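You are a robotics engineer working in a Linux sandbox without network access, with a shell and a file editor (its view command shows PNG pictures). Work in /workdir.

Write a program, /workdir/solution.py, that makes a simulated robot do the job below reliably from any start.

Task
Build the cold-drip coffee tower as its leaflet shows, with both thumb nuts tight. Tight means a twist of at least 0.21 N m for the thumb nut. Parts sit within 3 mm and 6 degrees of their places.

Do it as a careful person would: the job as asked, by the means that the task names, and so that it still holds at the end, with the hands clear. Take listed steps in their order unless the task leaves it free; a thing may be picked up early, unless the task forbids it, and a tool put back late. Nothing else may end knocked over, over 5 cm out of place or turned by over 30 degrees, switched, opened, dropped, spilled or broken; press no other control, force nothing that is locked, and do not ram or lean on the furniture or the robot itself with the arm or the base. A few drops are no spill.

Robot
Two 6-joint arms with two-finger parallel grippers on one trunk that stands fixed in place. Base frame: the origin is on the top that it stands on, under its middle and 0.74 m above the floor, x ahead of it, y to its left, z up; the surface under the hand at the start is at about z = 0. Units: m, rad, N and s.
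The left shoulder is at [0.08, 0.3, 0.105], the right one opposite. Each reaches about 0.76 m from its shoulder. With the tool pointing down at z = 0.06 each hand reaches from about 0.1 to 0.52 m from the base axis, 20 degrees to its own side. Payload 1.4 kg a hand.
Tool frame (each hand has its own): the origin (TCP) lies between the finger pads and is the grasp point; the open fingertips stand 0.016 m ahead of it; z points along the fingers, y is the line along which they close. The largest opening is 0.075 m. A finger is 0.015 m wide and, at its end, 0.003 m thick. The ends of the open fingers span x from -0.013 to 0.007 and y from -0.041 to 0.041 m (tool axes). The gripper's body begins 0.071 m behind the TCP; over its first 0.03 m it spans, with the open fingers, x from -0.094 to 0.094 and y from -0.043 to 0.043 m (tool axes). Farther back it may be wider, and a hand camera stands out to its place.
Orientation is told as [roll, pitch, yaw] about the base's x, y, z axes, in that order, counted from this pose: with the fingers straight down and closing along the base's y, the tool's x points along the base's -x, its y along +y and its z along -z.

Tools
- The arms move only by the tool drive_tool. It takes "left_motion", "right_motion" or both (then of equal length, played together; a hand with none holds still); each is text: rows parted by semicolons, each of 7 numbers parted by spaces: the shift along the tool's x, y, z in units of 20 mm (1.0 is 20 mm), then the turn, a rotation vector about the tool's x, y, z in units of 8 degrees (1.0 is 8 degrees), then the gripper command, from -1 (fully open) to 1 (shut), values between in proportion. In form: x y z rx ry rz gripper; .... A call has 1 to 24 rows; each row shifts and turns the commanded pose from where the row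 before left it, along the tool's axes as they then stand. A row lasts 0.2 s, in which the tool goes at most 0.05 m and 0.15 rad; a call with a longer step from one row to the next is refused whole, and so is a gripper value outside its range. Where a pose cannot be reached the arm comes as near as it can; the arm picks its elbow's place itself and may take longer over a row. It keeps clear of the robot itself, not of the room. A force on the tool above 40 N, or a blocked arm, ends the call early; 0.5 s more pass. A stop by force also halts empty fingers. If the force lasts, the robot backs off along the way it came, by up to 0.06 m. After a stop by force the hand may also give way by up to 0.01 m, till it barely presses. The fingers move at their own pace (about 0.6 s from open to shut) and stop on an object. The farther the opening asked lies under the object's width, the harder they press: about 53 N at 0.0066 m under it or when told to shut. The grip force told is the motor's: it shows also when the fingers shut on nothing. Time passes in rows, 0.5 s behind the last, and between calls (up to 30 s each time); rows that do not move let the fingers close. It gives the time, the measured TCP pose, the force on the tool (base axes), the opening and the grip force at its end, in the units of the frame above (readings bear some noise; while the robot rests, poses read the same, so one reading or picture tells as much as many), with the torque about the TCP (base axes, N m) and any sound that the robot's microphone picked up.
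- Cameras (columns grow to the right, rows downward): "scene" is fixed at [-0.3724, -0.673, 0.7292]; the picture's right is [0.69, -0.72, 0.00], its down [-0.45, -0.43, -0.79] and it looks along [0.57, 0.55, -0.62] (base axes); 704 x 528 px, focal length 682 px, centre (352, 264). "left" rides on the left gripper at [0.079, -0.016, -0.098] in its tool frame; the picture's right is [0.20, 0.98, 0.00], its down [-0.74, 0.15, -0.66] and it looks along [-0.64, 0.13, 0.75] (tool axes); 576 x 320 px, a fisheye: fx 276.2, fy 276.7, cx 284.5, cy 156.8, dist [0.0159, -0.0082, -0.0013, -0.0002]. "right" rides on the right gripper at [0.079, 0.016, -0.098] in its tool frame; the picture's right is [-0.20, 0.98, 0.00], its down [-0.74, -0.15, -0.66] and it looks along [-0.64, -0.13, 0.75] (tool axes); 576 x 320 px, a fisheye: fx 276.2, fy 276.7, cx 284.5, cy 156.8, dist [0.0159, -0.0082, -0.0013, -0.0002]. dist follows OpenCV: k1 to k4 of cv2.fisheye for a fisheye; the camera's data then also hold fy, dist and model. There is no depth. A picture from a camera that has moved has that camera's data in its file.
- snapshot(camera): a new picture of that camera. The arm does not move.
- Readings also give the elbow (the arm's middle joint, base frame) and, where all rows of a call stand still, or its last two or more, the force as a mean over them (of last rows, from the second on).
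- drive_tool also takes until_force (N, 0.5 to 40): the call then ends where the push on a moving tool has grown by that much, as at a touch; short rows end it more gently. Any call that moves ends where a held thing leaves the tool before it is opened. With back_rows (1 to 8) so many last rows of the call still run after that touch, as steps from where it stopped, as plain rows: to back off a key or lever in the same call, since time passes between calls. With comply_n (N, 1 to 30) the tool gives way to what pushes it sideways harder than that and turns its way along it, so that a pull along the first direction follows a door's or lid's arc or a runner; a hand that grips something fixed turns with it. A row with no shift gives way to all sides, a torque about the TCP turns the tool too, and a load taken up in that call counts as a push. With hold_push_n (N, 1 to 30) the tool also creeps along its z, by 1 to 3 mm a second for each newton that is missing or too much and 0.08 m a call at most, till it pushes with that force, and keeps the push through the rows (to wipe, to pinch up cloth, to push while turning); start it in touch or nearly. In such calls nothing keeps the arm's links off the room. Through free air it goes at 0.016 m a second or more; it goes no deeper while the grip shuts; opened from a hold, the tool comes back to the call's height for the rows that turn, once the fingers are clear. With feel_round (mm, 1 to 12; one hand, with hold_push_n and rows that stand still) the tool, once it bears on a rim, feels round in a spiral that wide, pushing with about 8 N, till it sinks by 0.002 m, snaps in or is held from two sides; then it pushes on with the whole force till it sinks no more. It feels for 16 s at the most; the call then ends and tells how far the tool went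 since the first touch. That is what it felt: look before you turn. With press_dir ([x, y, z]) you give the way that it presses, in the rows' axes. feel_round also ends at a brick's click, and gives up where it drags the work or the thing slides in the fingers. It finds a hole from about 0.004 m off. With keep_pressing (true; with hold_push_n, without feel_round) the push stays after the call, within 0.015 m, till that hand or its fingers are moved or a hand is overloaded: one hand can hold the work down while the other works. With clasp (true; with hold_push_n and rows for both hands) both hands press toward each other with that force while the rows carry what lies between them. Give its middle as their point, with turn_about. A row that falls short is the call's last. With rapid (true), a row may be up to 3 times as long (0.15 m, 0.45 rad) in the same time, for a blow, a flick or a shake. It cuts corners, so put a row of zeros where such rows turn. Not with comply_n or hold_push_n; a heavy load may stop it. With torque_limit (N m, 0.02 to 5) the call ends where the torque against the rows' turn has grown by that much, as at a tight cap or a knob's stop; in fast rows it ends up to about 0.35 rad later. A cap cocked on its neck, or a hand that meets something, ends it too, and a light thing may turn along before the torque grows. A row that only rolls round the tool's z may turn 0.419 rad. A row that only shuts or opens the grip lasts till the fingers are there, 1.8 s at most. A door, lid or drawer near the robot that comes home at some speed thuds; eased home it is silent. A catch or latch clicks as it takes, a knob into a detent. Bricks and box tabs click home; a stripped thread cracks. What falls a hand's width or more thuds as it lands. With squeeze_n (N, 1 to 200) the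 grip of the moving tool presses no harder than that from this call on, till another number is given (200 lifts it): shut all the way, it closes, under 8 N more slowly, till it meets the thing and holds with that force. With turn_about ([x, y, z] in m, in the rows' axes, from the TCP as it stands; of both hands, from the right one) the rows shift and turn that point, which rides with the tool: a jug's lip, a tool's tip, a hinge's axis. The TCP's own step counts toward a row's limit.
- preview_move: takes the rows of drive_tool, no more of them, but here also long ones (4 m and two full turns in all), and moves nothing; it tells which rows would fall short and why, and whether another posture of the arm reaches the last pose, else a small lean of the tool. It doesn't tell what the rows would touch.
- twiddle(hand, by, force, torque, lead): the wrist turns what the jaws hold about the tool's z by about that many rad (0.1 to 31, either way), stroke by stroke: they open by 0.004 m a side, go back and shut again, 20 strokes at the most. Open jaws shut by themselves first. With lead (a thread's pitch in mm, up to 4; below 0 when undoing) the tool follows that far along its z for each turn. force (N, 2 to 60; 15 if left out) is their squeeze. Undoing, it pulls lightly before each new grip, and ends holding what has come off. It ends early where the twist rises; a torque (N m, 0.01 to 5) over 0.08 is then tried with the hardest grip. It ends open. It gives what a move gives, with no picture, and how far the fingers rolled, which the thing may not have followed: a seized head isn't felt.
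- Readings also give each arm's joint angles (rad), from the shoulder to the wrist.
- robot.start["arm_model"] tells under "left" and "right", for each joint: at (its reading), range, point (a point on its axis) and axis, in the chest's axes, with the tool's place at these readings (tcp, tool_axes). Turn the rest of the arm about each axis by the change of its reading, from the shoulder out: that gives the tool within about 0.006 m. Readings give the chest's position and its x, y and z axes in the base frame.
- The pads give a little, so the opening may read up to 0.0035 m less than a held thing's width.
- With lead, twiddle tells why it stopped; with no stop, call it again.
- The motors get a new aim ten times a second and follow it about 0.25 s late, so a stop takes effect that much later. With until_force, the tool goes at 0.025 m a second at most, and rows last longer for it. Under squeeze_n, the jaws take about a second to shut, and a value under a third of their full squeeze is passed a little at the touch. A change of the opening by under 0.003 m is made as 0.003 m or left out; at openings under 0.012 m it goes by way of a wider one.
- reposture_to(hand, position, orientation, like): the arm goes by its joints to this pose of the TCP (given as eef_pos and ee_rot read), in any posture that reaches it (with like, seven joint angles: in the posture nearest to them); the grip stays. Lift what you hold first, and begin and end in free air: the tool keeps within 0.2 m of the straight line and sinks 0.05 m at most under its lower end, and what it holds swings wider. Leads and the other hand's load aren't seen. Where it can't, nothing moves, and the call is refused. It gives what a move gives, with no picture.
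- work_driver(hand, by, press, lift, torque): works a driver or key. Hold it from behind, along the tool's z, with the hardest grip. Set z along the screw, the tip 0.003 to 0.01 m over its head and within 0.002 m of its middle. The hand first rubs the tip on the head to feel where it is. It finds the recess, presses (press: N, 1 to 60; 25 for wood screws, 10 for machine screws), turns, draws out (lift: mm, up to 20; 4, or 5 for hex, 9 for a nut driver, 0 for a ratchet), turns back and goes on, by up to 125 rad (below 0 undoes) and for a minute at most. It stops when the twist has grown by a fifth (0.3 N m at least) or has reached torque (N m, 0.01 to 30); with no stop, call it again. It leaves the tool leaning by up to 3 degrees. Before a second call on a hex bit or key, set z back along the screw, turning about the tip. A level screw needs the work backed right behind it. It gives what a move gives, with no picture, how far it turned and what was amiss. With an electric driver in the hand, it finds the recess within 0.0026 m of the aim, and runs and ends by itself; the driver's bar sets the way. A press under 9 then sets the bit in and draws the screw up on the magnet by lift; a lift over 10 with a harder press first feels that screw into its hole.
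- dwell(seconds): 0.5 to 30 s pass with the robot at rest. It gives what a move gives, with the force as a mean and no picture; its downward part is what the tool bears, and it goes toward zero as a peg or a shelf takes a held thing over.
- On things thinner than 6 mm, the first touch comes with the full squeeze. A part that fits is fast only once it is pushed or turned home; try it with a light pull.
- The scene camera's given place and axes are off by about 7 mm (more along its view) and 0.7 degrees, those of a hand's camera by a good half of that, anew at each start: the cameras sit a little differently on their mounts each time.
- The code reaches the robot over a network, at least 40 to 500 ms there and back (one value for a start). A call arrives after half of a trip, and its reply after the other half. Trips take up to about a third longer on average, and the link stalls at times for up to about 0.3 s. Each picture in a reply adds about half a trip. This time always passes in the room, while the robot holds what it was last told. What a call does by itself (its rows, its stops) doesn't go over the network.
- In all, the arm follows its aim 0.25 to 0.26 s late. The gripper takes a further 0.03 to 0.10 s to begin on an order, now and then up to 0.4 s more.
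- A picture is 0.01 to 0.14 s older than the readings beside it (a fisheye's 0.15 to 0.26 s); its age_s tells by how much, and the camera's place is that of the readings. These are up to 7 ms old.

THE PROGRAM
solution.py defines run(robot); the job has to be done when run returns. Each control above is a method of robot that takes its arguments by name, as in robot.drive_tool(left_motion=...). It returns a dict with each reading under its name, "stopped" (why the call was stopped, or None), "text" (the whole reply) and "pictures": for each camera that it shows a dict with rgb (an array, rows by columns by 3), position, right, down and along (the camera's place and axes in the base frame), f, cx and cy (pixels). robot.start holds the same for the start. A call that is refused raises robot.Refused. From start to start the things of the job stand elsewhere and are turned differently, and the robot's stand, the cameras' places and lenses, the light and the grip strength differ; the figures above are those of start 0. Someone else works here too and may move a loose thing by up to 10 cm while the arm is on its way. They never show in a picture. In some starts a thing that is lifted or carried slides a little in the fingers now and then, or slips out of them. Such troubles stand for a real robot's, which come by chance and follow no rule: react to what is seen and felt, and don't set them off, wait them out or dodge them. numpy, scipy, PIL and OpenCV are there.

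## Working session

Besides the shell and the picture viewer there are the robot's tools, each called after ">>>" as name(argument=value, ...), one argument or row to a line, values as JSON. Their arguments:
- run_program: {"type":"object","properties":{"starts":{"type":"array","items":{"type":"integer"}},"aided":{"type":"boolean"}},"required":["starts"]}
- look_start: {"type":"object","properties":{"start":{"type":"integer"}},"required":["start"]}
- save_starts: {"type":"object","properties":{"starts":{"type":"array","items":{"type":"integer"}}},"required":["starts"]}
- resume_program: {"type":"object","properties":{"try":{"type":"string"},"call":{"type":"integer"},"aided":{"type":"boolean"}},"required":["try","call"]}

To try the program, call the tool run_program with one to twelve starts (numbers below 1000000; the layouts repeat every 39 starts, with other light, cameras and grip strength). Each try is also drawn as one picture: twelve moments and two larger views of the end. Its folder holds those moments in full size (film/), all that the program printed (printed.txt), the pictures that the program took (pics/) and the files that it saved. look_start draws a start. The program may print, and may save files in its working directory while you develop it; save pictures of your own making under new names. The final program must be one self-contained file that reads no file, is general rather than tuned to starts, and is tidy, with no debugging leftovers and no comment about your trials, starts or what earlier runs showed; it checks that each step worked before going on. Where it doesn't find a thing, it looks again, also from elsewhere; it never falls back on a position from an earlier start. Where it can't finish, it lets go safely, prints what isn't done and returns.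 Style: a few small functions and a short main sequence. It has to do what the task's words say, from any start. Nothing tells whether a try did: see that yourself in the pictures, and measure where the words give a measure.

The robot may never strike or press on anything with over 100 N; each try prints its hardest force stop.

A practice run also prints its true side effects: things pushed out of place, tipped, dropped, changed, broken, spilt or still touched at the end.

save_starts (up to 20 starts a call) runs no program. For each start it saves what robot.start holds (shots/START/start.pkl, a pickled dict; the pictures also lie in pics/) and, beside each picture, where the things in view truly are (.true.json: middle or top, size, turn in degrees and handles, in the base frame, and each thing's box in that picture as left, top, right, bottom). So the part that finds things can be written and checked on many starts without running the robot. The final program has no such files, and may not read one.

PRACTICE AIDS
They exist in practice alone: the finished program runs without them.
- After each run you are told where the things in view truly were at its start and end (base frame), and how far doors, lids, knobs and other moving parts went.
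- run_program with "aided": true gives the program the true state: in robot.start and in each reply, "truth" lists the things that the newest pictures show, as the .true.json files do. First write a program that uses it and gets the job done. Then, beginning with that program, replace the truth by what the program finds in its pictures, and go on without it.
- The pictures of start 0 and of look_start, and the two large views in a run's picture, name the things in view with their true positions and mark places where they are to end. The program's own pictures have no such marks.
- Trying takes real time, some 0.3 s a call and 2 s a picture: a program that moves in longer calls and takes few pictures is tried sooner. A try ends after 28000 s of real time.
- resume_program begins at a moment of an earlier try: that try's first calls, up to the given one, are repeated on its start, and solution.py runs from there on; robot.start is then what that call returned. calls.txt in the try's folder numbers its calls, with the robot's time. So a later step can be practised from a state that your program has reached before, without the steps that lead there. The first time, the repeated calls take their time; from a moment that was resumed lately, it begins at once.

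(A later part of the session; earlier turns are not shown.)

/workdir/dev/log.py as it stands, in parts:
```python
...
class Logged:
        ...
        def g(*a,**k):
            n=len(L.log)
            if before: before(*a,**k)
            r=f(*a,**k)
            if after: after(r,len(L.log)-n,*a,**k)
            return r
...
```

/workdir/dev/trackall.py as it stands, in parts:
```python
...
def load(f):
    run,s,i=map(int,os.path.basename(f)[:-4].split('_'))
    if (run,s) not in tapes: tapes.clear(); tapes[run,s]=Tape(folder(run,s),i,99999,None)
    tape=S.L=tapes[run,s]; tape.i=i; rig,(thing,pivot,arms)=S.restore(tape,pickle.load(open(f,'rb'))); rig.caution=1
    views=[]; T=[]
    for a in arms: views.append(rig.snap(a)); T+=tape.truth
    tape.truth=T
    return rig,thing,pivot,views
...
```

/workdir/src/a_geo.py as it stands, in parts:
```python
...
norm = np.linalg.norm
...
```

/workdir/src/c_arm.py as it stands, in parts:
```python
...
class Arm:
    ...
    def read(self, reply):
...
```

```bash
cd /workdir; cat > dev/trackrep.py <<'EOF'
import sys,glob,pickle,numpy as np
np.set_printoptions(precision=0,suppress=True,linewidth=220)
C={f.split('/')[-1][:-4]:pickle.load(open(f,'rb')) for f in sorted(glob.glob(sys.argv[1]+'/*.pkl'))}
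def old(c):
    b=c['here']
    if b['views'] and b['sup']<.42:
        b=max([b]+[g for g in c['tries'] if g['sup']>b['sup']+.08 and g['area']>.8*b['area']],key=lambda g:g['sup'])
    return b if b['sup']>.3 and b['dz']>.003 else None
def bad(e): return np.hypot(np.linalg.norm(e[:3]),.35*e[3])
def sh(g): return 'n%d c%.2f s%.2f a%.0f %s'%(g['n'],g['col'],g['sharp'],g['area']*1e6,g['err'].round().astype(int) if np.isfinite(g['err']).all() else 'nan')
if __name__=='__main__':
  print(len(C),sum(bool(c['tries']) for c in C.values()))
  for k,c in C.items():
    j=old(c)
    if j or bad(c['prior'])>6.5:
        print(k,c['kind'],'H' if c['held'] else 'R',c['arms'],'prior',c['prior'].round(),'| here',sh(c['here']),'| JUMP '+('here' if j is c['here'] else sh(j)) if j else '', 'WORSE' if j and bad(j['err'])>bad(c['prior'])+1 else '')
EOF
python dev/trackrep.py tk0
```

```text
831 94
018_40_0064 carafe H 1 prior [ -0. -11.  -1.  -0.] | here n167 c0.70 s0.83 a2399 [  0 -11  -1   0]  
018_40_0082 carafe H 2 prior [ 3. -6.  0.  0.] | here n227 c0.67 s0.81 a1960 [ 2 -6  0  0]  
018_40_0104 tube H 1 prior [-2. -9.  1.  1.] | here n62 c0.75 s0.81 a265 [-3 -9  1  1]  
018_40_0183 tube H 1 prior [-1. -9. -0.  1.] | here n83 c0.74 s0.86 a432 [-2 -9  0  1]  
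018_40_0187 tube H 2 prior [ 1. -8. -2.  0.] | here n144 c0.74 s0.77 a321 [ 1 -8 -2  0]  
018_40_0202 tube H 2 prior [ 2. -8.  0.  0.] | here n140 c0.81 s0.91 a338 [ 1 -8  0  0]  
018_40_0205 tube H 2 prior [ 0. -8. -1. -1.] | here n84 c0.81 s0.83 a519 [ 0 -8 -1  0]  
018_40_0209 tube R 2 prior [ 0. -8. -1.  0.] | here n0 c0.00 s0.00 a0 [ 0 -8 -1  0]  
018_40_0228 shelf H 1 prior [ 8. -9. -1.  0.] | here n233 c0.76 s0.83 a1610 [  8 -10  -1   0]  
018_40_0232 shelf H 2 prior [ 3. -8. -0. -0.] | here n334 c0.76 s0.75 a1974 [ 3 -7  0  0]  
018_40_0242 shelf H 2 prior [ 2. -8.  0.  0.] | here n348 c0.78 s0.78 a2206 [ 2 -8  0  0]  
018_40_0245 shelf H 2 prior [ 3. -7.  0. -0.] | here n278 c0.76 s0.76 a2382 [ 3 -7  0 -1]  
018_40_0249 shelf R 2 prior [ 2. -7. -1.  0.] | here n309 c0.77 s0.86 a2710 [ 2 -6  0  0]  
018_40_0267 grounds H 1 prior [ 4. -5.  0.  0.] | here n186 c0.64 s0.65 a1781 [ 4 -5  0  0]  
018_40_0269 grounds H 1 prior [ 6. -6.  0. -1.] | here n188 c0.65 s0.64 a1789 [ 6 -6  0 -1]  
018_40_0273 grounds R 2 prior [ 7. -5.  0.  0.] | here n173 c0.67 s0.69 a1761 [ 5 -6  0  2]  
018_40_0286 grounds H 1 prior [ 6. -6. -1.  0.] | here n148 c0.80 s0.76 a1498 [ 6 -6  0  1]  
018_40_0290 grounds H 2 prior [ 3. -6.  0. -0.] | here n181 c0.72 s0.64 a1323 [ 2 -6  1  1]  
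018_40_0299 grounds H 2 prior [ 3. -7.  0.  0.] | here n148 c0.78 s0.80 a1105 [ 3 -7  0  1]  
018_40_0302 grounds H 2 prior [ 3. -7.  1. -1.] | here n157 c0.77 s0.80 a1073 [ 3 -7  1 -1]  
018_40_0308 grounds R 2 prior [ 2. -7. -0.  0.] | here n112 c0.71 s0.56 a1540 [ 1 -7 -1  1]  
018_40_0328 strainer H 1 prior [ 10. -11.  -1.   1.] | here n116 c0.66 s0.75 a149 [ 10 -11   0   2]  
018_40_0341 strainer H 2 prior [ 1. -6. -0. -1.] | here n87 c0.55 s0.62 a298 [ 1 -6  0  0]  
018_40_0344 strainer H 2 prior [ 2. -7.  1. -1.] | here n69 c0.58 s0.68 a193 [ 1 -7  1  0]  
018_40_0348 strainer R 2 prior [ 1. -7.  0.  0.] | here n29 c0.67 s0.82 a250 [ 2 -7  0  0]  
018_40_0363 tube H 1 prior [-4. -8.  0. -1.] | here n47 c0.82 s0.93 a464 [-4 -8  0  0]  
018_40_0407 tube H 2 prior [ 1. -7. -0. -1.] | here n117 c0.67 s0.69 a330 [ 4 -7 -1  2]  
018_40_0416 tube H 2 prior [ 1. -8.  0. -1.] | here n115 c0.65 s0.69 a384 [ 3 -8  0  2]  
018_40_0419 tube H 2 prior [ 1. -9.  1.  0.] | here n117 c0.79 s0.80 a440 [ 2 -9  1  0]  
018_40_0423 tube R 2 prior [ 2. -8. -1.  0.] | here n109 c0.75 s0.84 a445 [ 1 -8 -1  0]  
018_40_0441 shelf H 1 prior [ 8. -4. -1.  0.] | here n262 c0.79 s0.75 a1241 [ 8 -4  0  0]  
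018_40_0446 shelf H 2 prior [ 2. -6. -1.  1.] | here n389 c0.75 s0.64 a1754 [ 1 -6 -1  0]  
018_40_0455 shelf H 2 prior [ 1. -6.  0.  0.] | here n370 c0.75 s0.73 a1853 [ 1 -6  0  0]  
018_40_0458 shelf H 2 prior [ 2. -6. -0.  0.] | here n356 c0.74 s0.74 a1943 [ 2 -6  0  0]  
018_40_0462 shelf R 2 prior [ 2. -6. -1.  0.] | here n305 c0.82 s0.87 a2048 [ 2 -6  0  0]  
018_40_0493 nut H 1 prior [ -7. -10.   1.   1.] | here n42 c0.70 s0.69 a99 [ -7 -10   1   1]  
018_40_0514 nut R 2 prior [ 2. -7.  1.  0.] | here n57 c0.74 s0.83 a94 [ 1 -7  1  1]  
018_40_0714 nut H 1 prior [-6. -8.  0. -0.] | here n92 c0.70 s0.83 a218 [-5 -8  0 -1]  
018_40_0716 nut H 1 prior [-5. -8.  0. -0.] | here n91 c0.65 s0.80 a203 [-5 -8  0 -1]  
018_40_0720 nut R 2 prior [-5. -9.  0.  0.] | here n102 c0.74 s0.82 a249 [-6 -9  0  2]  
018_40_0737 nut H 1 prior [-6. -8.  0.  2.] | here n63 c0.58 s0.73 a121 [-6 -8  0  1]  
018_40_0742 nut H 2 prior [ 2. -8.  0. -1.] | here n95 c0.70 s0.64 a62 [ 4 -8  0  3]  
018_40_0751 nut H 2 prior [ 2. -9.  1.  1.] | here n49 c0.73 s0.67 a69 [ 4 -9  0  2]  
018_40_0755 nut R 2 prior [ 2. -8.  0.  0.] | here n146 c0.69 s0.68 a174 [ 2 -8  0  1]  
018_40_0971 flask H 1 prior [-5. -6.  1. -1.] | here n180 c0.68 s0.57 a1428 [-5 -6  1  0]  
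018_40_0989 flask H 2 prior [ 2. -7.  0.  1.] | here n247 c0.76 s0.81 a1156 [ 2 -7  0  0]  
018_40_1009 lid H 1 prior [ -4. -13.   1.   0.] | here n106 c0.70 s0.66 a960 [ -4 -11  -2   0]  
018_40_1012 lid H 1 prior [-5. -7. -1.  0.] | here n113 c0.76 s0.77 a999 [-5 -7  0  1]  
018_40_1016 lid R 2 prior [-7. -8.  0.  0.] | here n127 c0.72 s0.69 a1399 [-5 -8  0  1]  
018_40_1036 lid H 1 prior [-4. -7.  1.  1.] | here n151 c0.58 s0.61 a349 [-3 -7  0  0]  
018_40_1041 lid H 2 prior [ 3. -6.  1. -0.] | here n225 c0.31 s0.27 a339 [ 3 -7  2 11]  
018_40_1052 lid H 2 prior [ 2. -7.  1. -0.] | here n180 c0.70 s0.72 a529 [ 2 -7  1  0]  
018_40_1056 lid R 2 prior [ 2. -6.  0.  0.] | here n161 c0.64 s0.58 a827 [ 2 -7  0  1]  
018_48_0336 tube H 2 prior [5. 5. 1. 0.] | here n116 c0.79 s0.85 a257 [4 5 1 0]  
018_48_0483 nut H 1 prior [ 6.  3.  1. -2.] | here n108 c0.77 s0.81 a203 [ 7  3  1 -1]  
018_48_0966 lid H 1 prior [ 4.  5.  2. -0.] | here n148 c0.42 s0.74 a334 [ 4  5  2 -1]  
018_55_0060 carafe H 1 prior [  8. -11.  -1.  -1.] | here n173 c0.74 s0.75 a2076 [  7 -11  -1   0]  
018_55_0065 carafe H 2 prior [ 8. -3.  2. -1.] | here n194 c0.65 s0.75 a1736 [ 6 -1  2 -1]  
018_55_0095 tube H 1 prior [-7. -7.  1. -0.] | here n42 c0.51 s0.44 a203 [-6 -8  0  1] | JUMP n62 c0.57 s0.39 a187 [ -6 -14   3  20] WORSE
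018_55_0099 tube R 2 prior [59. -9.  2.  0.] | here n25 c0.10 s0.05 a-27 [59 -9  2  1] | JUMP n50 c0.53 s0.56 a7 [ -6 -56  -7  11] 
018_55_0178 tube H 2 prior [ 6.  4. -3. -1.] | here n77 c0.69 s0.80 a162 [ 5  0 -2  1]  
018_55_0224 tube H 2 prior [ 7. -5. -4. -1.] | here n134 c0.59 s0.59 a358 [10 -2 -3  0]  
018_55_0237 tube H 2 prior [ 9. -3.  1. -1.] | here n134 c0.65 s0.65 a373 [10 -2  1  0]  
018_55_0242 tube H 2 prior [10. -3. -1. -1.] | here n56 c0.53 s0.47 a319 [ 8 -3 -1  4]  
018_55_0257 tube H 2 prior [ 7. -4.  1. -1.] | here n64 c0.74 s0.78 a369 [ 6 -6  0  1]  
018_55_0260 tube H 2 prior [ 6. -5. -0.  0.] | here n36 c0.70 s0.57 a306 [ 8 -5 -1  1]  
018_55_0264 tube R 2 prior [ 6. -7. -1.  0.] | here n46 c0.78 s0.59 a351 [ 5 -7 -2  3]  
018_55_0281 shelf H 1 prior [18. -3. -1.  0.] | here n99 c0.63 s0.74 a1431 [18 -2 -1  0]  
018_55_0284 shelf H 1 prior [16. -5. -0. -1.] | here n102 c0.68 s0.72 a1419 [16 -6 -1 -1]  
018_55_0288 shelf R 2 prior [18. -6. -0.  0.] | here n203 c0.82 s0.83 a2756 [16 -6 -2  1]  
018_55_0300 shelf H 1 prior [16. -4. -1.  1.] | here n174 c0.74 s0.81 a1752 [16 -4 -1  0]  
018_55_0303 shelf H 1 prior [15. -4.  0. -1.] | here n189 c0.65 s0.76 a1739 [16 -4  0 -1]  
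018_55_0307 shelf R 2 prior [15. -5. -0.  0.] | here n156 c0.83 s0.77 a1817 [14 -3 -1  1]  
018_55_0321 shelf H 1 prior [18. -9. -2.  0.] | here n98 c0.65 s0.74 a1434 [19 -9 -2  1]  
018_55_0324 shelf H 1 prior [19. -9. -1. -1.] | here n99 c0.75 s0.66 a1524 [19 -9 -2 -1]  
018_55_0328 shelf R 2 prior [ 19. -10.  -0.   0.] | here n203 c0.83 s0.81 a2907 [ 19 -10  -3   1]  
018_55_0341 shelf H 1 prior [18. -9. -1.  0.] | here n186 c0.63 s0.69 a1633 [18 -9 -1  1]  
018_55_0345 shelf H 1 prior [18. -9.  0.  0.] | here n192 c0.67 s0.71 a1735 [19 -9  0  1]  
018_55_0349 shelf R 2 prior [ 17. -10.  -0.   0.] | here n140 c0.75 s0.68 a1841 [18 -9 -1  2]  
018_55_0364 shelf H 1 prior [ 17. -10.   1.   1.] | here n242 c0.76 s0.80 a1568 [18 -9 -1  0]  
018_55_0367 shelf H 1 prior [-11. -12.  -5.  -3.] | here n260 c0.72 s0.82 a1533 [-11 -12  -5  -1]  
018_55_0371 shelf R 2 prior [-13. -15.   1.   0.] | here n136 c0.83 s0.89 a1598 [-10 -14  -2   1]  
018_55_0435 shelf H 1 prior [-13. -11.  -0.   0.] | here n237 c0.81 s0.85 a1672 [-13 -11   0   0]  
018_55_0456 shelf H 2 prior [ 6. -3.  2. -1.] | here n352 c0.72 s0.70 a1695 [ 6 -3  1  0]  
018_55_0459 shelf H 2 prior [ 5. -4. -1. -5.] | here n286 c0.74 s0.77 a2135 [ 6 -3  0  0]  
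018_55_0483 grounds H 1 prior [ 28. -10.  -3.  -0.] | here n148 c0.76 s0.77 a984 [ 28 -10  -2   0]  
018_55_0488 grounds H 2 prior [ 8. -6.  4. -2.] | here n209 c0.70 s0.67 a1199 [ 5 -2  2 -1]  
018_55_0498 grounds H 2 prior [ 6. -3.  0. -1.] | here n155 c0.71 s0.75 a885 [ 6 -3  0 -1]  
018_55_0526 strainer H 1 prior [ 15. -14.  -2.  -1.] | here n127 c0.70 s0.67 a980 [ 16 -14  -1   0]  
018_55_0575 tube H 1 prior [-3. -8. -1. -0.] | here n104 c0.78 s0.83 a357 [-3 -7 -1  1]  
018_55_0618 tube H 1 prior [ -9. -10.   0.  -1.] | here n85 c0.83 s0.92 a508 [ -9 -10   1   0]  
018_55_0622 tube H 2 prior [ 5. -6. -0. -0.] | here n163 c0.70 s0.69 a309 [ 5 -4  2  0]  
018_55_0636 tube H 2 prior [ 7. -5.  1. -0.] | here n147 c0.74 s0.78 a321 [ 7 -5  1  0]  
018_55_0639 tube H 2 prior [ 5. -5.  1. -1.] | here n87 c0.76 s0.91 a444 [ 5 -7  0  0]  
018_55_0643 tube R 2 prior [ 5. -7. -1.  0.] | here n75 c0.73 s0.83 a313 [ 4 -8  0  0]  
018_55_0661 shelf H 1 prior [15. -5. -0.  1.] | here n95 c0.58 s0.69 a1353 [15 -7 -2  1]  
018_55_0790 shelf H 1 prior [16. -9. -1.  0.] | here n211 c0.71 s0.87 a1353 [16 -8 -1  0]  
018_55_0793 shelf H 1 prior [-11. -11.  -0.  -1.] | here n197 c0.76 s0.78 a1518 [-10 -11  -1   0] | JUMP here 
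018_55_0865 shelf H 1 prior [-10. -13.  -1.  -0.] | here n229 c0.75 s0.79 a1423 [ -8 -12   0   0]  
018_55_0867 shelf H 2 prior [ 6. -1. -1. -0.] | here n223 c0.74 s0.74 a1398 [ 6 -1 -1  0]  
018_55_0877 shelf H 2 prior [ 6. -2. -1.  0.] | here n221 c0.72 s0.74 a1321 [ 6 -2 -1  0]  
018_55_0919 nut H 1 prior [ -2. -17.   0.   1.] | here n60 c0.81 s0.82 a201 [ -2 -16   0   1]  
018_55_1129 nut H 1 prior [-11.  -4.   1.   1.] | here n74 c0.78 s0.82 a75 [-12  -4   1  -1]  
018_55_1134 nut H 2 prior [ 6. -5.  1.  1.] | here n107 c0.66 s0.60 a89 [ 6 -5  2  3]  
018_55_1145 nut H 2 prior [ 7. -6.  1.  1.] | here n74 c0.63 s0.64 a71 [ 7 -6  1  2]  
018_55_1149 nut R 2 prior [ 8. -6. -0.  0.] | here n147 c0.76 s0.80 a200 [ 8 -4  1  1]  
018_55_1402 flask H 1 prior [  2. -13.   2.  -0.] | here n147 c0.72 s0.67 a1274 [  2 -13   2   0]  
018_55_1417 flask H 2 prior [ 5. -4.  1. -1.] | here n214 c0.73 s0.72 a1612 [ 5 -4  1 -1]  
018_55_1441 lid H 1 prior [  5. -18.  -1.   5.] | here n171 c0.52 s0.70 a139 [  5 -18   0   2]  
018_56_0059 carafe H 1 prior [ 0. -7.  0. -1.] | here n191 c0.76 s0.71 a1734 [ 0 -6  0 -1]  
018_56_0063 carafe H 2 prior [-3. -6.  2.  0.] | here n200 c0.61 s0.58 a1851 [-4 -5  2  0]  
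018_56_0078 carafe H 2 prior [-5. -5.  1.  1.] | here n182 c0.67 s0.74 a1757 [-5 -5  1  0]  
018_56_0097 tube H 1 prior [-6. -6.  2.  0.] | here n69 c0.73 s0.86 a471 [-6 -6  2  0]  
018_56_0101 tube H 2 prior [-5. -3.  3. -1.] | here n90 c0.63 s0.77 a171 [-5 -2  2 -1]  
018_56_0118 tube H 2 prior [-8. -4.  2. -0.] | here n70 c0.23 s0.27 a418 [-5 -2  2  5]  
018_56_0139 tube H 1 prior [-7. -7.  1.  1.] | here n88 c0.79 s0.89 a516 [-7 -7  1  0]  
018_56_0154 tube H 2 prior [-4. -6.  2.  0.] | here n123 c0.65 s0.65 a482 [-4 -6  2  0]  
018_56_0158 tube R 2 prior [-4. -6.  1.  0.] | here n127 c0.71 s0.73 a509 [-3 -6  1  0]  
018_56_0178 shelf H 2 prior [-5. -5.  1. -0.] | here n366 c0.80 s0.80 a2361 [-5 -5  0  0]  
018_56_0193 shelf H 2 prior [-4. -6.  1.  0.] | here n307 c0.74 s0.76 a2564 [-4 -5  1  0]  
018_56_0216 grounds H 2 prior [-4. -5.  1.  0.] | here n252 c0.66 s0.57 a1028 [-3 -6  2  0]  
018_56_0227 grounds H 2 prior [-5. -4.  1.  0.] | here n233 c0.69 s0.63 a942 [-5 -4  0  1]  
018_56_0230 grounds H 2 prior [-5. -5.  1. -1.] | here n239 c0.57 s0.56 a871 [-5 -5  1 -1]  
018_56_0271 strainer H 2 prior [-4. -4.  3. -2.] | here n100 c0.59 s0.71 a667 [-5 -4  3 -1]  
018_56_0296 tube H 1 prior [-6. -5.  1.  0.] | here n62 c0.77 s0.82 a583 [-6 -6  1  1]  
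018_56_0320 tube R 2 prior [-6. -2.  1.  1.] | here n67 c0.78 s0.89 a536 [-5 -3  0  1]  
018_56_0333 tube H 1 prior [-7. -4.  1.  0.] | here n78 c0.86 s0.98 a408 [-7 -4  1  0]  
018_56_0348 tube H 2 prior [-4. -6.  2.  0.] | here n100 c0.77 s0.79 a441 [-4 -6  2  1]  
018_56_0435 nut H 1 prior [-8. -6.  1.  1.] | here n64 c0.74 s0.78 a93 [-8 -6  1 -1]  
018_56_0683 nut H 1 prior [-8. -8.  2.  1.] | here n67 c0.68 s0.90 a128 [-9 -9  2  0]  
018_56_0701 nut R 2 prior [-5. -4.  1. -0.] | here n171 c0.63 s0.75 a250 [-4 -4  1  0]  
018_56_0880 flask H 1 prior [-4. -8.  2. -1.] | here n283 c0.70 s0.69 a1390 [-4 -8  2 -1]  
018_56_0886 flask H 2 prior [-5. -4.  3. -1.] | here n251 c0.61 s0.35 a1423 [-5 -4  3 -1]  
018_56_0896 flask H 2 prior [-5. -5.  2.  0.] | here n333 c0.71 s0.65 a1340 [-5 -5  2  0]  
018_56_0918 lid H 1 prior [-5. -9.  1. -0.] | here n151 c0.43 s0.42 a453 [-4 -9  4  8]  
018_56_0922 lid H 2 prior [-4. -4.  5. -4.] | here n239 c0.56 s0.67 a498 [-4 -5  2  0] | JUMP here 
018_59_0173 tube H 2 prior [ 4. -4.  4.  1.] | here n87 c0.80 s0.83 a357 [ 4 -4  4  1]  
018_59_0228 shelf H 1 prior [ 6. -5.  2. -3.] | here n246 c0.81 s0.86 a1721 [ 6 -5  1  0]  
018_59_0231 shelf H 2 prior [ 5. -4.  1.  0.] | here n341 c0.70 s0.63 a1104 [ 4 -4  2  1]  
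018_59_0283 grounds H 1 prior [ 7. -3.  1.  0.] | here n124 c0.81 s0.81 a1475 [ 7 -3  1  1]  
018_59_0336 strainer H 1 prior [ 6. -5.  1.  1.] | here n112 c0.55 s0.59 a740 [ 5 -2  0  4]  
018_59_0341 strainer H 2 prior [ 4. -5.  1. -2.] | here n181 c0.56 s0.68 a178 [ 4 -4  2 -2]  
018_59_0536 nut H 2 prior [ 5. -4.  3. -3.] | here n216 c0.54 s0.67 a70 [ 4 -4  3 -1]  
018_59_0998 lid H 1 prior [ 4. -4.  1.  0.] | here n128 c0.45 s0.30 a312 [ 5 -4  0 17] | JUMP here WORSE
018_59_1002 lid R 2 prior [7. 7. 2. 0.] | here n65 c0.19 s0.28 a17 [7 5 1 5]  
018_59_1066 lid H 2 prior [ 4. -3.  7. -2.] | here n212 c0.34 s0.31 a275 [ 3 -4  7 -2] | JUMP n221 c0.44 s0.63 a331 [ 4 -4  2  0] 
018_61_0061 carafe H 1 prior [15. -4. -0. -0.] | here n230 c0.71 s0.72 a1652 [14 -3 -1  0]  
018_61_0063 carafe H 1 prior [15. -7.  0.  1.] | here n230 c0.76 s0.80 a1662 [15 -7  1  1]  
018_61_0067 carafe R 2 prior [18. -4.  1.  0.] | here n184 c0.78 s0.83 a1715 [14 -6  1  1]  
018_61_0082 carafe H 1 prior [15. -7.  1. -1.] | here n150 c0.77 s0.79 a2072 [15 -7  1  0]  
018_61_0088 carafe H 2 prior [ 7. -3.  2.  0.] | here n230 c0.66 s0.57 a1583 [ 7 -3  3  0]  
018_61_0104 carafe H 2 prior [ 7. -2.  1. -0.] | here n173 c0.75 s0.80 a1475 [ 8 -2  1  1]  
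018_61_0108 carafe R 2 prior [ 7. -3.  0. -0.] | here n176 c0.69 s0.79 a1461 [ 7 -3  1  0]  
018_61_0129 tube H 2 prior [ 7. -2.  1.  0.] | here n109 c0.60 s0.63 a365 [8 1 3 0]  
018_61_0141 tube H 2 prior [ 7. -0.  3. -0.] | here n106 c0.64 s0.70 a360 [9 0 4 0]  
018_61_0144 tube H 2 prior [ 6. -1.  2. -0.] | here n88 c0.63 s0.68 a408 [ 7  0  2 -1]  
018_61_0148 tube R 2 prior [ 8. -2.  1. -0.] | here n48 c0.82 s0.96 a390 [ 7 -1  2 -1]  
018_61_0160 tube H 1 prior [ 5. -5.  2.  0.] | here n66 c0.63 s0.74 a335 [ 5 -6  1  1]  
018_61_0163 tube H 2 prior [ 8. -3.  2. -0.] | here n74 c0.78 s0.85 a312 [ 8 -3  1  0]  
018_61_0173 tube H 2 prior [ 9. -2. -0. -0.] | here n75 c0.81 s0.91 a264 [ 9 -2  0  0]  
018_61_0176 tube H 2 prior [ 8. -3. -1. -0.] | here n73 c0.77 s0.83 a389 [ 8 -3 -1  0]  
018_61_0180 tube R 2 prior [ 7. -3.  0. -0.] | here n0 c0.00 s0.00 a0 [ 7 -3  0  0]  
< truncated lines 164-290 >
...3_0110 tube H 2 prior [ 6.  2.  3. -1.] | here n128 c0.47 s0.51 a302 [6 2 3 1]  
019_83_0120 tube H 2 prior [ 6.  2.  3. -1.] | here n125 c0.54 s0.61 a354 [ 5  2  3 -1]  
019_83_0123 tube H 2 prior [6. 1. 3. 1.] | here n75 c0.68 s0.75 a493 [6 1 4 1]  
019_83_0127 tube R 2 prior [6. 3. 2. 0.] | here n66 c0.53 s0.65 a318 [7 2 3 2]  
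019_83_0144 tube H 1 prior [7. 1. 1. 1.] | here n61 c0.86 s0.98 a311 [7 1 1 1]  
019_83_0147 tube H 2 prior [ 6.  2.  2. -1.] | here n75 c0.83 s0.88 a298 [ 6  2  2 -1]  
019_83_0160 tube H 2 prior [7. 2. 2. 0.] | here n130 c0.80 s0.88 a342 [6 3 2 0]  
019_83_0188 shelf H 1 prior [ 8.  3.  2. -0.] | here n257 c0.81 s0.84 a1733 [7 3 2 0]  
019_83_0192 shelf H 2 prior [ 8.  2.  1. -0.] | here n356 c0.68 s0.63 a1226 [8 2 1 0]  
019_83_0205 shelf H 2 prior [7. 3. 2. 0.] | here n353 c0.73 s0.71 a1393 [7 3 2 0]  
019_83_0208 shelf H 2 prior [7. 3. 3. 0.] | here n320 c0.71 s0.68 a1616 [6 3 3 1]  
019_83_0212 shelf R 2 prior [7. 2. 1. 0.] | here n292 c0.79 s0.79 a2622 [7 2 2 0]  
019_83_0238 grounds H 2 prior [ 7.  1.  1. -1.] | here n155 c0.70 s0.64 a1158 [7 2 1 0]  
019_83_0248 grounds H 2 prior [6. 1. 2. 0.] | here n134 c0.71 s0.72 a922 [6 1 2 1]  
019_83_0251 grounds H 2 prior [7. 2. 2. 0.] | here n144 c0.59 s0.57 a822 [6 1 4 7]  
019_83_0255 grounds R 2 prior [6. 2. 1. 0.] | here n123 c0.76 s0.75 a1344 [6 2 1 0]  
019_83_0276 strainer H 1 prior [ 5.  2.  1. -0.] | here n73 c0.30 s0.38 a427 [ 3  4  3 -1] | JUMP n72 c0.43 s0.50 a490 [ -5  12 -21  26] WORSE
019_83_0284 strainer H 1 prior [  2.   0. -26. -26.] | here n105 c0.48 s0.54 a1031 [  1   0 -26 -24] | JUMP n119 c0.61 s0.56 a964 [  7   2   0 -12] 
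019_83_0288 strainer R 2 prior [-11. -25.   2.   0.] | here n95 c0.05 s0.10 a-42 [-12 -22   3   4]  
019_85_0058 carafe H 1 prior [ -4. -12.   2.  -0.] | here n172 c0.68 s0.71 a1917 [ -4 -11   2   0]  
019_85_0063 carafe H 2 prior [-5. -7.  3. -1.] | here n149 c0.70 s0.76 a1905 [-5 -8  3 -1]  
019_85_0074 carafe H 2 prior [-4. -8.  1.  0.] | here n166 c0.66 s0.73 a1474 [-5 -8  1  1]  
019_85_0078 carafe R 2 prior [-4. -9.  1.  0.] | here n183 c0.68 s0.80 a1683 [-5 -9  1  1]  
019_85_0100 tube H 1 prior [-8. -7.  3.  0.] | here n73 c0.65 s0.92 a372 [-8 -7  2  0]  
019_85_0104 tube H 2 prior [-7. -8.  1.  0.] | here n122 c0.70 s0.74 a281 [-7 -7  0  0]  
019_85_0122 tube H 2 prior [-6. -7.  2. -0.] | here n124 c0.75 s0.79 a379 [-6 -7  1  0]  
019_85_0125 tube H 2 prior [-8. -9.  3.  0.] | here n73 c0.80 s0.83 a366 [-7 -9  2  1]  
019_85_0129 tube R 2 prior [-6. -8.  1.  0.] | here n69 c0.73 s0.78 a240 [-7 -8  2  0]  
019_85_0146 tube H 1 prior [-8. -8.  1.  0.] | here n58 c0.86 s0.96 a295 [-9 -8  1  0]  
019_85_0151 tube H 2 prior [-4. -7.  2. -0.] | here n117 c0.69 s0.78 a309 [-3 -7  2  0]  
019_85_0160 tube H 2 prior [-3. -8.  2.  1.] | here n116 c0.68 s0.82 a343 [-3 -8  2  1]  
019_85_0163 tube H 2 prior [-5. -9.  2. -0.] | here n72 c0.85 s0.89 a397 [-5 -9  2  0]  
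019_85_0167 tube R 2 prior [-4. -8.  1.  0.] | here n81 c0.77 s0.86 a237 [-4 -9  1  1]  
019_85_0249 shelf H 2 prior [-3. -7.  2.  0.] | here n379 c0.75 s0.74 a1144 [-3 -7  2  0]  
019_85_0259 shelf H 2 prior [-4. -8.  1. -5.] | here n364 c0.76 s0.71 a1253 [-4 -7  1  0] | JUMP here 
019_85_0263 shelf H 2 prior [-3. -9.  2. -1.] | here n350 c0.75 s0.68 a1854 [-3 -9  2  0]  
019_85_0275 shelf H 2 prior [-4. -8.  1. -4.] | here n348 c0.72 s0.66 a1939 [-4 -8  1  0]  
019_85_0280 shelf H 2 prior [-3. -8.  1. -0.] | here n402 c0.61 s0.52 a1623 [-5 -8  2  0]  
019_85_0288 shelf H 2 prior [-4. -7. -0. -3.] | here n371 c0.67 s0.64 a1343 [-4 -7  1  0]  
019_85_0293 shelf H 2 prior [-6. -8.  2. -0.] | here n342 c0.75 s0.70 a1892 [-3 -7  1  0]  
019_85_0302 shelf H 2 prior [-5. -9.  2. -2.] | here n347 c0.73 s0.67 a1935 [-3 -8  1 -1]  
019_85_0305 shelf H 2 prior [-4. -7.  2. -2.] | here n273 c0.78 s0.79 a1665 [-4 -7  1  1]  
019_85_0309 shelf R 2 prior [-4. -8.  1.  0.] | here n282 c0.81 s0.80 a2437 [-3 -7  1  0]  
019_85_0329 grounds H 1 prior [  5. -10.   0.  -1.] | here n144 c0.76 s0.76 a1411 [ 5 -9  1 -1]  
019_85_0336 grounds H 2 prior [ -5. -10.   0.   1.] | here n201 c0.66 s0.61 a1202 [-5 -9  0  1]  
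019_85_0353 grounds H 2 prior [-4. -9.  1. -4.] | here n159 c0.74 s0.71 a837 [-4 -8  1  1]  
019_85_0357 grounds R 2 prior [-3. -9.  1.  0.] | here n137 c0.67 s0.67 a1370 [-5 -8  1  0]  
019_85_0377 strainer H 1 prior [ 5. -8.  2.  1.] | here n112 c0.74 s0.77 a544 [ 5 -8  2  3]  
019_85_0383 strainer H 2 prior [-5. -8.  6. -1.] | here n177 c0.67 s0.63 a603 [-5 -7  2  0] | JUMP here 
019_85_0392 strainer H 2 prior [-4. -8.  1. -1.] | here n144 c0.69 s0.68 a680 [-4 -8  1 -1]  
019_85_0399 strainer H 2 prior [-5. -8.  2. -1.] | here n156 c0.49 s0.55 a725 [-4 -8  2 -2]  
019_85_0416 strainer H 2 prior [-5. -9.  2. -1.] | here n106 c0.56 s0.67 a685 [-5 -7  1  3]  
019_85_0419 strainer H 2 prior [-5. -7.  2. -1.] | here n94 c0.52 s0.57 a521 [-5 -7  2  2]  
019_85_0427 strainer R 2 prior [-5. -7.  2.  0.] | here n51 c0.61 s0.68 a576 [-5 -6  1  1]  
019_85_0446 tube H 1 prior [-9. -9.  2. -1.] | here n82 c0.80 s0.93 a499 [-9 -9  2  0]  
019_85_0450 tube H 2 prior [-7. -8.  2.  0.] | here n133 c0.69 s0.79 a256 [-7 -8  2  1]  
019_85_0460 tube H 2 prior [-6. -9.  2.  0.] | here n123 c0.75 s0.83 a255 [-6 -9  2  1]  
019_85_0463 tube H 2 prior [-7. -8.  2.  0.] | here n103 c0.78 s0.78 a378 [-7 -8  2  0]  
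019_85_0467 tube R 2 prior [-8. -8.  1.  0.] | here n118 c0.76 s0.85 a399 [-7 -8  2  0]  
019_85_0482 tube H 1 prior [-10.  -7.   3.  -1.] | here n75 c0.84 s0.90 a523 [-10  -7   1   3]  
019_85_0485 tube H 1 prior [-12.  -7.   0.  -2.] | here n75 c0.85 s0.96 a286 [-13  -7   2  -1]  
019_85_0489 tube R 2 prior [-7. -9.  2.  0.] | here n76 c0.83 s0.90 a325 [-10  -7   2   0]  
019_85_0501 tube H 1 prior [-12.  -8.   2.   1.] | here n78 c0.81 s0.95 a502 [-11  -8   2   1]  
019_85_0505 tube H 2 prior [-3. -7.  2. -0.] | here n115 c0.69 s0.79 a325 [-4 -8  2  0]  
019_85_0514 tube H 2 prior [-3. -9.  1.  0.] | here n116 c0.67 s0.77 a337 [-3 -9  1  1]  
019_85_0517 tube H 2 prior [-4. -7.  1.  0.] | here n107 c0.71 s0.75 a403 [-4 -7  1  1]  
019_85_0521 tube R 2 prior [-3. -8.  1.  0.] | here n116 c0.69 s0.77 a442 [-3 -8  1  0]  
019_85_0542 shelf H 1 prior [  1. -10.   1.   0.] | here n80 c0.69 s0.68 a453 [  1 -11   1   0]  
019_85_0546 shelf H 2 prior [-4. -9.  2. -0.] | here n293 c0.69 s0.67 a1223 [-4 -8  2  0]  
019_85_0555 shelf H 2 prior [-4. -9.  1. -1.] | here n309 c0.73 s0.66 a1407 [-4 -8  2 -1]  
019_85_0558 shelf H 2 prior [-5. -8.  2.  0.] | here n304 c0.73 s0.71 a1394 [-4 -8  2  0]  
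019_85_0562 shelf R 2 prior [-4. -7.  1.  0.] | here n383 c0.76 s0.71 a2191 [-4 -8  1  0]  
019_85_0602 nut H 1 prior [ -6. -12.   1.   2.] | here n55 c0.73 s0.79 a140 [ -6 -12   1   1]  
019_85_0606 nut H 2 prior [-6. -7.  2.  0.] | here n79 c0.64 s0.66 a94 [-7 -6  3  3]  
019_85_0619 nut H 2 prior [-7. -8.  2.  1.] | here n46 c0.57 s0.55 a98 [-7 -7  3  2]  
019_85_0623 nut R 2 prior [-7. -8.  2.  0.] | here n172 c0.72 s0.82 a251 [-7 -8  2  2]  
019_86_0061 carafe H 1 prior [-3.  9.  1. -0.] | here n163 c0.68 s0.71 a2049 [-2  8  1  0]  
019_86_0102 tube H 1 prior [7. 3. 1. 0.] | here n85 c0.84 s0.96 a243 [7 3 1 1]  
019_86_0138 tube H 1 prior [ 8.  5.  1. -0.] | here n71 c0.80 s0.90 a297 [8 5 1 0]  
019_86_0142 tube H 2 prior [6. 6. 1. 0.] | here n162 c0.51 s0.50 a348 [3 6 1 4]  
019_86_0152 tube H 2 prior [5. 6. 2. 0.] | here n142 c0.63 s0.61 a384 [4 6 2 3]  
019_86_0155 tube H 2 prior [3. 6. 2. 0.] | here n118 c0.51 s0.44 a394 [2 6 2 2]  
019_86_0159 tube R 2 prior [4. 6. 1. 0.] | here n114 c0.64 s0.73 a375 [6 5 2 0]  
019_86_0180 shelf H 1 prior [-6.  5. -1.  0.] | here n220 c0.68 s0.85 a1218 [-5  7 -1  1]  
019_86_0184 shelf H 2 prior [ 5.  4.  2. -0.] | here n371 c0.69 s0.66 a1229 [5 4 2 0]  
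019_86_0196 shelf H 2 prior [ 4.  6.  4. -0.] | here n394 c0.70 s0.67 a1533 [5 6 3 1]  
019_86_0200 shelf H 2 prior [5. 4. 2. 0.] | here n381 c0.72 s0.67 a1473 [4 4 2 0]  
019_86_0210 shelf H 2 prior [ 5.  4.  2. -0.] | here n372 c0.74 s0.71 a1619 [5 5 2 0]  
019_86_0213 shelf H 2 prior [ 4.  7.  4. -0.] | here n245 c0.74 s0.68 a1403 [4 7 4 0]  
019_86_0217 shelf R 2 prior [3. 7. 1. 1.] | here n183 c0.84 s0.86 a1453 [4 6 2 0]  
019_86_0235 grounds H 1 prior [ 4.  8. -0. -1.] | here n144 c0.80 s0.82 a1367 [ 4  8  0 -1]  
019_86_0239 grounds H 2 prior [ 4.  5.  1. -1.] | here n167 c0.77 s0.75 a1140 [4 5 1 0]  
019_86_0274 grounds H 2 prior [4. 5. 1. 0.] | here n135 c0.74 s0.78 a1199 [4 6 2 1]  
019_86_0285 grounds R 2 prior [4. 6. 1. 0.] | here n113 c0.65 s0.58 a1374 [3 4 0 0]  
019_86_0301 strainer H 1 prior [-6.  9.  1. -0.] | here n109 c0.71 s0.69 a699 [-7 10  2  1]  
019_86_0316 strainer H 2 prior [ 4.  4.  3. -1.] | here n97 c0.64 s0.64 a662 [ 4  4  2 -1]  
019_86_0324 strainer R 2 prior [4. 6. 1. 0.] | here n93 c0.60 s0.72 a472 [4 5 1 2]  
019_86_0343 tube H 1 prior [ 9.  6.  2. -1.] | here n48 c0.83 s0.83 a345 [8 5 5 2]  
019_86_0377 tube H 1 prior [8. 3. 2. 0.] | here n79 c0.84 s0.91 a552 [8 3 0 3]  
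019_86_0382 tube H 2 prior [ 4.  6.  1. -1.] | here n135 c0.57 s0.74 a316 [5 6 1 1]  
019_86_0391 tube H 2 prior [ 5.  6.  2. -1.] | here n128 c0.69 s0.85 a288 [6 6 2 0]  
019_86_0394 tube H 2 prior [5. 6. 2. 0.] | here n105 c0.74 s0.76 a382 [4 6 2 0]  
019_86_0398 tube R 2 prior [4. 6. 1. 0.] | here n110 c0.79 s0.90 a364 [4 6 1 0]  
019_86_0417 shelf H 2 prior [ 3.  5.  1. -4.] | here n432 c0.70 s0.64 a993 [3 5 1 0] | JUMP here 
019_86_0433 shelf H 2 prior [ 4.  5.  1. -1.] | here n397 c0.74 s0.70 a1312 [4 5 1 0]  
019_86_0476 nut H 1 prior [12. 10.  0. -2.] | here n55 c0.84 s0.91 a187 [12  9  1 -1]  
019_86_0694 nut H 1 prior [ 4. 10.  1.  2.] | here n56 c0.78 s0.90 a140 [ 5 10  1  1]  
019_86_0699 nut H 2 prior [ 4.  6.  1. -0.] | here n115 c0.60 s0.60 a92 [5 6 1 1]  
019_86_0712 nut H 2 prior [6. 7. 2. 1.] | here n102 c0.69 s0.65 a71 [6 6 2 1]  
019_86_0716 nut R 2 prior [5. 7. 2. 0.] | here n163 c0.71 s0.69 a161 [6 6 1 2]  
019_86_0934 flask H 1 prior [12.  3.  2. -0.] | here n162 c0.66 s0.58 a1321 [12  3  2  0]  
019_86_0938 flask H 2 prior [ 3.  5.  2. -1.] | here n243 c0.70 s0.66 a1352 [ 4  5  2 -1]  
019_86_0970 lid H 1 prior [11.  8.  3.  1.] | here n165 c0.36 s0.36 a342 [11  8  5  9]  
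019_86_0975 lid H 2 prior [ 4.  5.  2. -0.] | here n259 c0.36 s0.36 a354 [4 5 5 8]  
019_86_0984 lid H 2 prior [ 4.  5.  2. -1.] | here n216 c0.70 s0.73 a592 [ 4  5  2 -1]  
019_88_0103 tube H 1 prior [-8. -2.  0. -0.] | here n50 c0.73 s0.75 a398 [-8 -2  0  0]  
019_88_0141 tube H 1 prior [-7. -3.  1. -0.] | here n74 c0.62 s0.75 a396 [-7 -3  1  0]  
019_88_0145 tube H 2 prior [-7. -4.  1. -1.] | here n117 c0.81 s0.90 a381 [-8 -2  0  0]  
019_88_0158 tube H 2 prior [-7. -2.  1.  0.] | here n118 c0.81 s0.91 a401 [-7 -2  1  1]  
019_88_0161 tube H 2 prior [-8. -3.  1.  0.] | here n59 c0.77 s0.88 a334 [-8 -3  1  1]  
019_88_0165 tube R 2 prior [-7. -3. -1.  0.] | here n0 c0.00 s0.00 a0 [-7 -3 -1  0]  
019_88_0204 shelf R 2 prior [-6. -3. -0.  0.] | here n238 c0.82 s0.83 a2425 [-6 -2  0  0]  
019_88_0223 grounds H 2 prior [-6. -3.  1. -1.] | here n171 c0.72 s0.73 a1324 [-6 -2  1  0]  
019_88_0235 grounds H 2 prior [-6. -3.  1. -1.] | here n147 c0.75 s0.81 a989 [-6 -3  1 -1]  
019_88_0239 grounds R 2 prior [-6. -3. -0.  0.] | here n151 c0.70 s0.70 a1421 [-7 -3  0  1]  
019_88_0260 strainer H 2 prior [-6. -3.  1. -0.] | here n191 c0.59 s0.57 a680 [-6 -3  1  0]  
019_91_0060 carafe H 1 prior [  8. -11.   0.   0.] | here n214 c0.72 s0.72 a1389 [  9 -11   0   0]  
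019_91_0066 carafe H 2 prior [ 3. -7.  1.  0.] | here n171 c0.75 s0.78 a1732 [ 3 -6  1  0]  
019_91_0080 carafe H 2 prior [ 4. -6.  2.  0.] | here n189 c0.73 s0.76 a1366 [ 4 -6  2  0]  
019_91_0159 tube H 1 prior [-3. -7.  1. -0.] | here n56 c0.28 s0.22 a217 [-7 -7  0  5]  
019_91_0204 tube H 2 prior [ 4. -8.  2. -1.] | here n141 c0.60 s0.66 a269 [ 4 -7  2  1]  
019_91_0215 tube H 2 prior [ 4. -7.  1. -1.] | here n129 c0.64 s0.72 a284 [ 3 -8  1 -1]  
019_91_0218 tube H 2 prior [ 2. -8.  1. -1.] | here n73 c0.81 s0.87 a543 [ 2 -7  2  0]  
019_91_0222 tube R 2 prior [ 2. -8.  1.  0.] | here n57 c0.62 s0.72 a330 [ 4 -8  1  1]  
019_91_0237 shelf H 1 prior [ 9. -2. -0.  0.] | here n217 c0.73 s0.81 a1456 [10 -1  0  0]  
019_91_0256 shelf H 2 prior [ 4. -5.  1. -1.] | here n300 c0.77 s0.82 a2434 [ 4 -5  1  0]  
019_91_0277 grounds H 1 prior [ 13. -10.   1.  -0.] | here n144 c0.72 s0.69 a1054 [ 13 -10   2   0]  
019_91_0281 grounds H 2 prior [ 3. -7.  1.  0.] | here n202 c0.71 s0.70 a1101 [ 3 -5  1  0]  
019_91_0293 grounds H 2 prior [ 4. -6.  1.  0.] | here n143 c0.73 s0.71 a923 [ 4 -6  1  0]  
019_91_0297 grounds R 2 prior [ 3. -7.  0.  0.] | here n136 c0.66 s0.65 a1247 [ 4 -5  1  1]  
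019_91_0380 strainer H 1 prior [ 16. -10.  -2.   2.] | here n119 c0.58 s0.66 a514 [14 -9  1  2]  
019_91_0386 strainer H 2 prior [ 3. -6.  1. -2.] | here n158 c0.62 s0.54 a549 [ 3 -5  2 -1]  
019_91_0400 strainer H 2 prior [ 3. -6.  1. -1.] | here n84 c0.54 s0.58 a531 [ 3 -5  1  0]  
019_91_0403 strainer H 2 prior [ 4. -5.  1. -1.] | here n94 c0.52 s0.68 a397 [ 4 -5  1  1]  
019_91_0465 tube H 1 prior [-4. -6.  2.  0.] | here n81 c0.84 s0.91 a540 [-3 -6  0  4]  
019_91_0468 tube H 2 prior [ 3. -7.  0. -1.] | here n140 c0.79 s0.85 a285 [ 3 -7  0 -1]  
019_91_0477 tube H 2 prior [ 4. -8.  1. -0.] | here n137 c0.76 s0.76 a352 [ 4 -8  1  0]  
019_91_0480 tube H 2 prior [ 3. -7.  1.  0.] | here n119 c0.79 s0.77 a478 [ 3 -7  1  0]  
019_91_0484 tube R 2 prior [ 2. -8.  0.  0.] | here n122 c0.76 s0.82 a408 [ 4 -8  1  0]  
019_91_0502 shelf H 1 prior [ 8. -8.  1.  0.] | here n274 c0.77 s0.79 a1236 [ 9 -8  1  0]  
019_91_0507 shelf H 2 prior [ 4. -7.  1.  0.] | here n402 c0.74 s0.69 a1197 [ 4 -7  1  0]  
019_91_0519 shelf H 2 prior [ 4. -6.  0.  0.] | here n371 c0.74 s0.65 a1367 [ 4 -6  0  0]  
019_91_0522 shelf H 2 prior [ 2. -6.  0. -1.] | here n361 c0.76 s0.69 a1454 [ 3 -6  1  0]  
019_91_0563 nut H 1 prior [-8. -6.  2.  0.] | here n64 c0.76 s0.90 a157 [-8 -6  2  0]  
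019_91_0802 nut H 1 prior [-10. -14.   1.  -0.] | here n52 c0.83 s0.94 a161 [-10 -14   1   1]  
019_91_0806 nut H 2 prior [ 4. -7.  1. -0.] | here n52 c0.80 s0.87 a190 [ 4 -7  1  0]  
019_91_0815 nut H 2 prior [ 3. -8.  1.  1.] | here n76 c0.61 s0.37 a162 [ 3 -8  1  1]  
019_91_0819 nut R 2 prior [ 3. -8.  1.  0.] | here n178 c0.77 s0.79 a303 [ 3 -8  1  1]  
019_91_1057 flask H 1 prior [ -6. -12.   2.   1.] | here n147 c0.75 s0.65 a1529 [ -6 -11   2   0]  
019_91_1062 flask H 2 prior [ 2. -5.  5. -1.] | here n198 c0.56 s0.51 a1188 [ 2 -5  1 -1] | JUMP here 
019_91_1098 lid H 1 prior [  1. -13.   1.   0.] | here n146 c0.44 s0.23 a299 [  2 -13  -1  19] | JUMP here WORSE
019_91_1106 lid H 2 prior [  5.  -5.  -0. -20.] | here n244 c0.24 s0.30 a219 [  4  -7   0 -11] | JUMP n260 c0.54 s0.65 a278 [ 5 -7  2  0] 
019_91_1117 lid H 2 prior [ 4. -6.  1.  0.] | here n176 c0.68 s0.66 a511 [ 4 -6  2  1]  
019_91_1121 lid R 2 prior [ 4. -6.  1.  0.] | here n215 c0.71 s0.71 a729 [ 4 -6  2  1]  
```

```bash
cd /workdir; python - <<'EOF'
import re
s=open('dev/trackrep.py').read()
s=s.replace("def bad(e): return np.hypot(np.linalg.norm(e[:3]),.35*e[3])","def bad(e): return np.hypot(e[2]-1,.45*e[3])")
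s=s.replace("if j or bad(c['prior'])>6.5:","if (j and (j is not c['here'] or bad(j['err'])>2.5)) or bad(c['prior'])>5 or bad(c['here']['err'])>4:")
s=s.replace("c['prior'].round(),","c['prior'].round().astype(int),")
open('dev/trackrep.py','w').write(s)
EOF
export OMP_NUM_THREADS=1 OPENBLAS_NUM_THREADS=1; sleep 300; timeout 270 python dev/trackall.py src_019 /workdir/tk0 018 019;  cat /tmp/c18.txt /tmp/c19.txt | wc -l; ls tk0 | wc -l; ls cases | wc -l
```

```text
22
1380
1380
```

```bash
cd /workdir; python dev/trackrep.py tk0 | sed 's/  */ /g; s/\[ /[/g'
```

```text
1380 156
018_40_1041 lid H 2 prior [3 -6 1 0] | here n225 c0.31 s0.27 a339 [3 -7 2 11] 
018_48_0500 nut H 2 prior [4 4 2 1] | here n74 c0.52 s0.49 a72 [5 4 4 7] 
018_48_0970 lid H 2 prior [3 3 1 -1] | here n225 c0.36 s0.37 a373 [4 4 4 7] 
018_48_0983 lid H 2 prior [3 3 2 0] | here n220 c0.41 s0.39 a335 [5 3 5 5] 
018_55_0095 tube H 1 prior [-7 -7 1 0] | here n42 c0.51 s0.44 a203 [-6 -8 0 1] | JUMP n62 c0.57 s0.39 a187 [-6 -14 3 20] WORSE
018_55_0099 tube R 2 prior [59 -9 2 0] | here n25 c0.10 s0.05 a-27 [59 -9 2 1] | JUMP n50 c0.53 s0.56 a7 [-6 -56 -7 11] WORSE
018_55_0224 tube H 2 prior [7 -5 -4 -1] | here n134 c0.59 s0.59 a358 [10 -2 -3 0] 
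018_55_0367 shelf H 1 prior [-11 -12 -5 -3] | here n260 c0.72 s0.82 a1533 [-11 -12 -5 -1] 
018_56_0918 lid H 1 prior [-5 -9 1 0] | here n151 c0.43 s0.42 a453 [-4 -9 4 8] 
018_59_0998 lid H 1 prior [4 -4 1 0] | here n128 c0.45 s0.30 a312 [5 -4 0 17] | JUMP here WORSE
018_59_1062 lid H 1 prior [3 -4 1 0] | here n128 c0.38 s0.30 a296 [7 -3 1 13] 
018_59_1066 lid H 2 prior [4 -3 7 -2] | here n212 c0.34 s0.31 a275 [3 -4 7 -2] | JUMP n221 c0.44 s0.63 a331 [4 -4 2 0] 
018_61_0941 lid H 1 prior [4 -6 2 1] | here n148 c0.42 s0.30 a433 [8 -10 4 8] 
018_62_0933 flask H 2 prior [-7 -3 3 0] | here n146 c0.58 s0.53 a882 [-2 -1 5 4] 
018_63_0981 lid H 2 prior [-1 -16 1 0] | here n223 c0.35 s0.36 a320 [0 -16 4 7] | JUMP here WORSE
018_63_0990 lid H 2 prior [-1 -17 4 -7] | here n189 c0.38 s0.38 a477 [-2 -17 3 -5] | JUMP n153 c0.63 s0.59 a499 [-2 -16 1 0] 
018_73_1005 lid H 1 prior [2 1 0 0] | here n155 c0.26 s0.22 a344 [3 1 1 12] 
018_73_1008 lid H 2 prior [-1 6 1 0] | here n213 c0.34 s0.30 a282 [-2 6 5 6] 
018_75_0656 nut H 1 prior [-9 -4 1 1] | here n48 c0.34 s0.34 a119 [-9 -4 2 2] | JUMP n77 c0.53 s0.29 a100 [-10 -1 -4 14] WORSE
018_75_0663 nut R 2 prior [-8 -13 1 10] | here n111 c0.31 s0.32 a186 [-9 -15 -1 21] | JUMP n107 c0.58 s0.62 a267 [-9 -9 -2 2] 
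018_75_0699 nut H 1 prior [-7 -3 -2 -5] | here n85 c0.42 s0.40 a120 [-8 0 0 -4] | JUMP n110 c0.50 s0.49 a190 [-7 6 -14 19] WORSE
018_76_1003 lid H 2 prior [-11 -3 4 -6] | here n267 c0.31 s0.31 a237 [-10 -3 4 -6] | JUMP n250 c0.52 s0.60 a273 [-11 -3 1 -1] 
019_78_0279 strainer H 2 prior [7 -2 0 -1] | here n86 c0.37 s0.52 a324 [6 -2 0 0] | JUMP n137 c0.44 s0.47 a364 [5 -2 11 2] WORSE
019_78_0284 strainer H 2 prior [5 -2 12 4] | here n188 c0.32 s0.29 a302 [4 -2 6 4] | JUMP n149 c0.49 s0.66 a275 [6 -2 1 2] 
019_78_0298 strainer H 2 prior [6 -2 0 -1] | here n113 c0.36 s0.52 a258 [4 -1 1 0] | JUMP n167 c0.44 s0.41 a274 [3 -1 10 0] WORSE
019_78_0303 strainer H 2 prior [4 -2 10 1] | here n161 c0.53 s0.56 a480 [6 -2 1 0] | JUMP here 
019_83_0251 grounds H 2 prior [7 2 2 0] | here n144 c0.59 s0.57 a822 [6 1 4 7] 
019_83_0276 strainer H 1 prior [5 2 1 0] | here n73 c0.30 s0.38 a427 [3 4 3 -1] | JUMP n72 c0.43 s0.50 a490 [-5 12 -21 26] WORSE
019_83_0284 strainer H 1 prior [2 0 -26 -26] | here n105 c0.48 s0.54 a1031 [1 0 -26 -24] | JUMP n119 c0.61 s0.56 a964 [7 2 0 -12] 
019_85_0383 strainer H 2 prior [-5 -8 6 -1] | here n177 c0.67 s0.63 a603 [-5 -7 2 0] | JUMP here 
019_86_0343 tube H 1 prior [9 6 2 -1] | here n48 c0.83 s0.83 a345 [8 5 5 2] 
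019_86_0970 lid H 1 prior [11 8 3 1] | here n165 c0.36 s0.36 a342 [11 8 5 9] 
019_86_0975 lid H 2 prior [4 5 2 0] | here n259 c0.36 s0.36 a354 [4 5 5 8] 
019_88_0955 lid H 2 prior [-6 -2 1 -1] | here n254 c0.36 s0.42 a330 [-5 -2 4 7] 
019_90_0177 shelf H 1 prior [7 -5 -3 1] | here n259 c0.72 s0.70 a1775 [7 -5 -3 1] 
019_91_1098 lid H 1 prior [1 -13 1 0] | here n146 c0.44 s0.23 a299 [2 -13 -1 19] | JUMP here WORSE
019_91_1106 lid H 2 prior [5 -5 0 -20] | here n244 c0.24 s0.30 a219 [4 -7 0 -11] | JUMP n260 c0.54 s0.65 a278 [5 -7 2 0] 
019_92_0217 grounds H 2 prior [-3 -7 1 0] | here n180 c0.59 s0.60 a1165 [-3 -7 4 1] | JUMP here WORSE
019_92_0905 lid H 2 prior [-3 -5 2 -1] | here n242 c0.37 s0.38 a379 [-4 -6 5 7] 
019_96_0897 lid H 1 prior [6 6 0 0] | here n219 c0.31 s0.33 a296 [9 7 3 8] 
```

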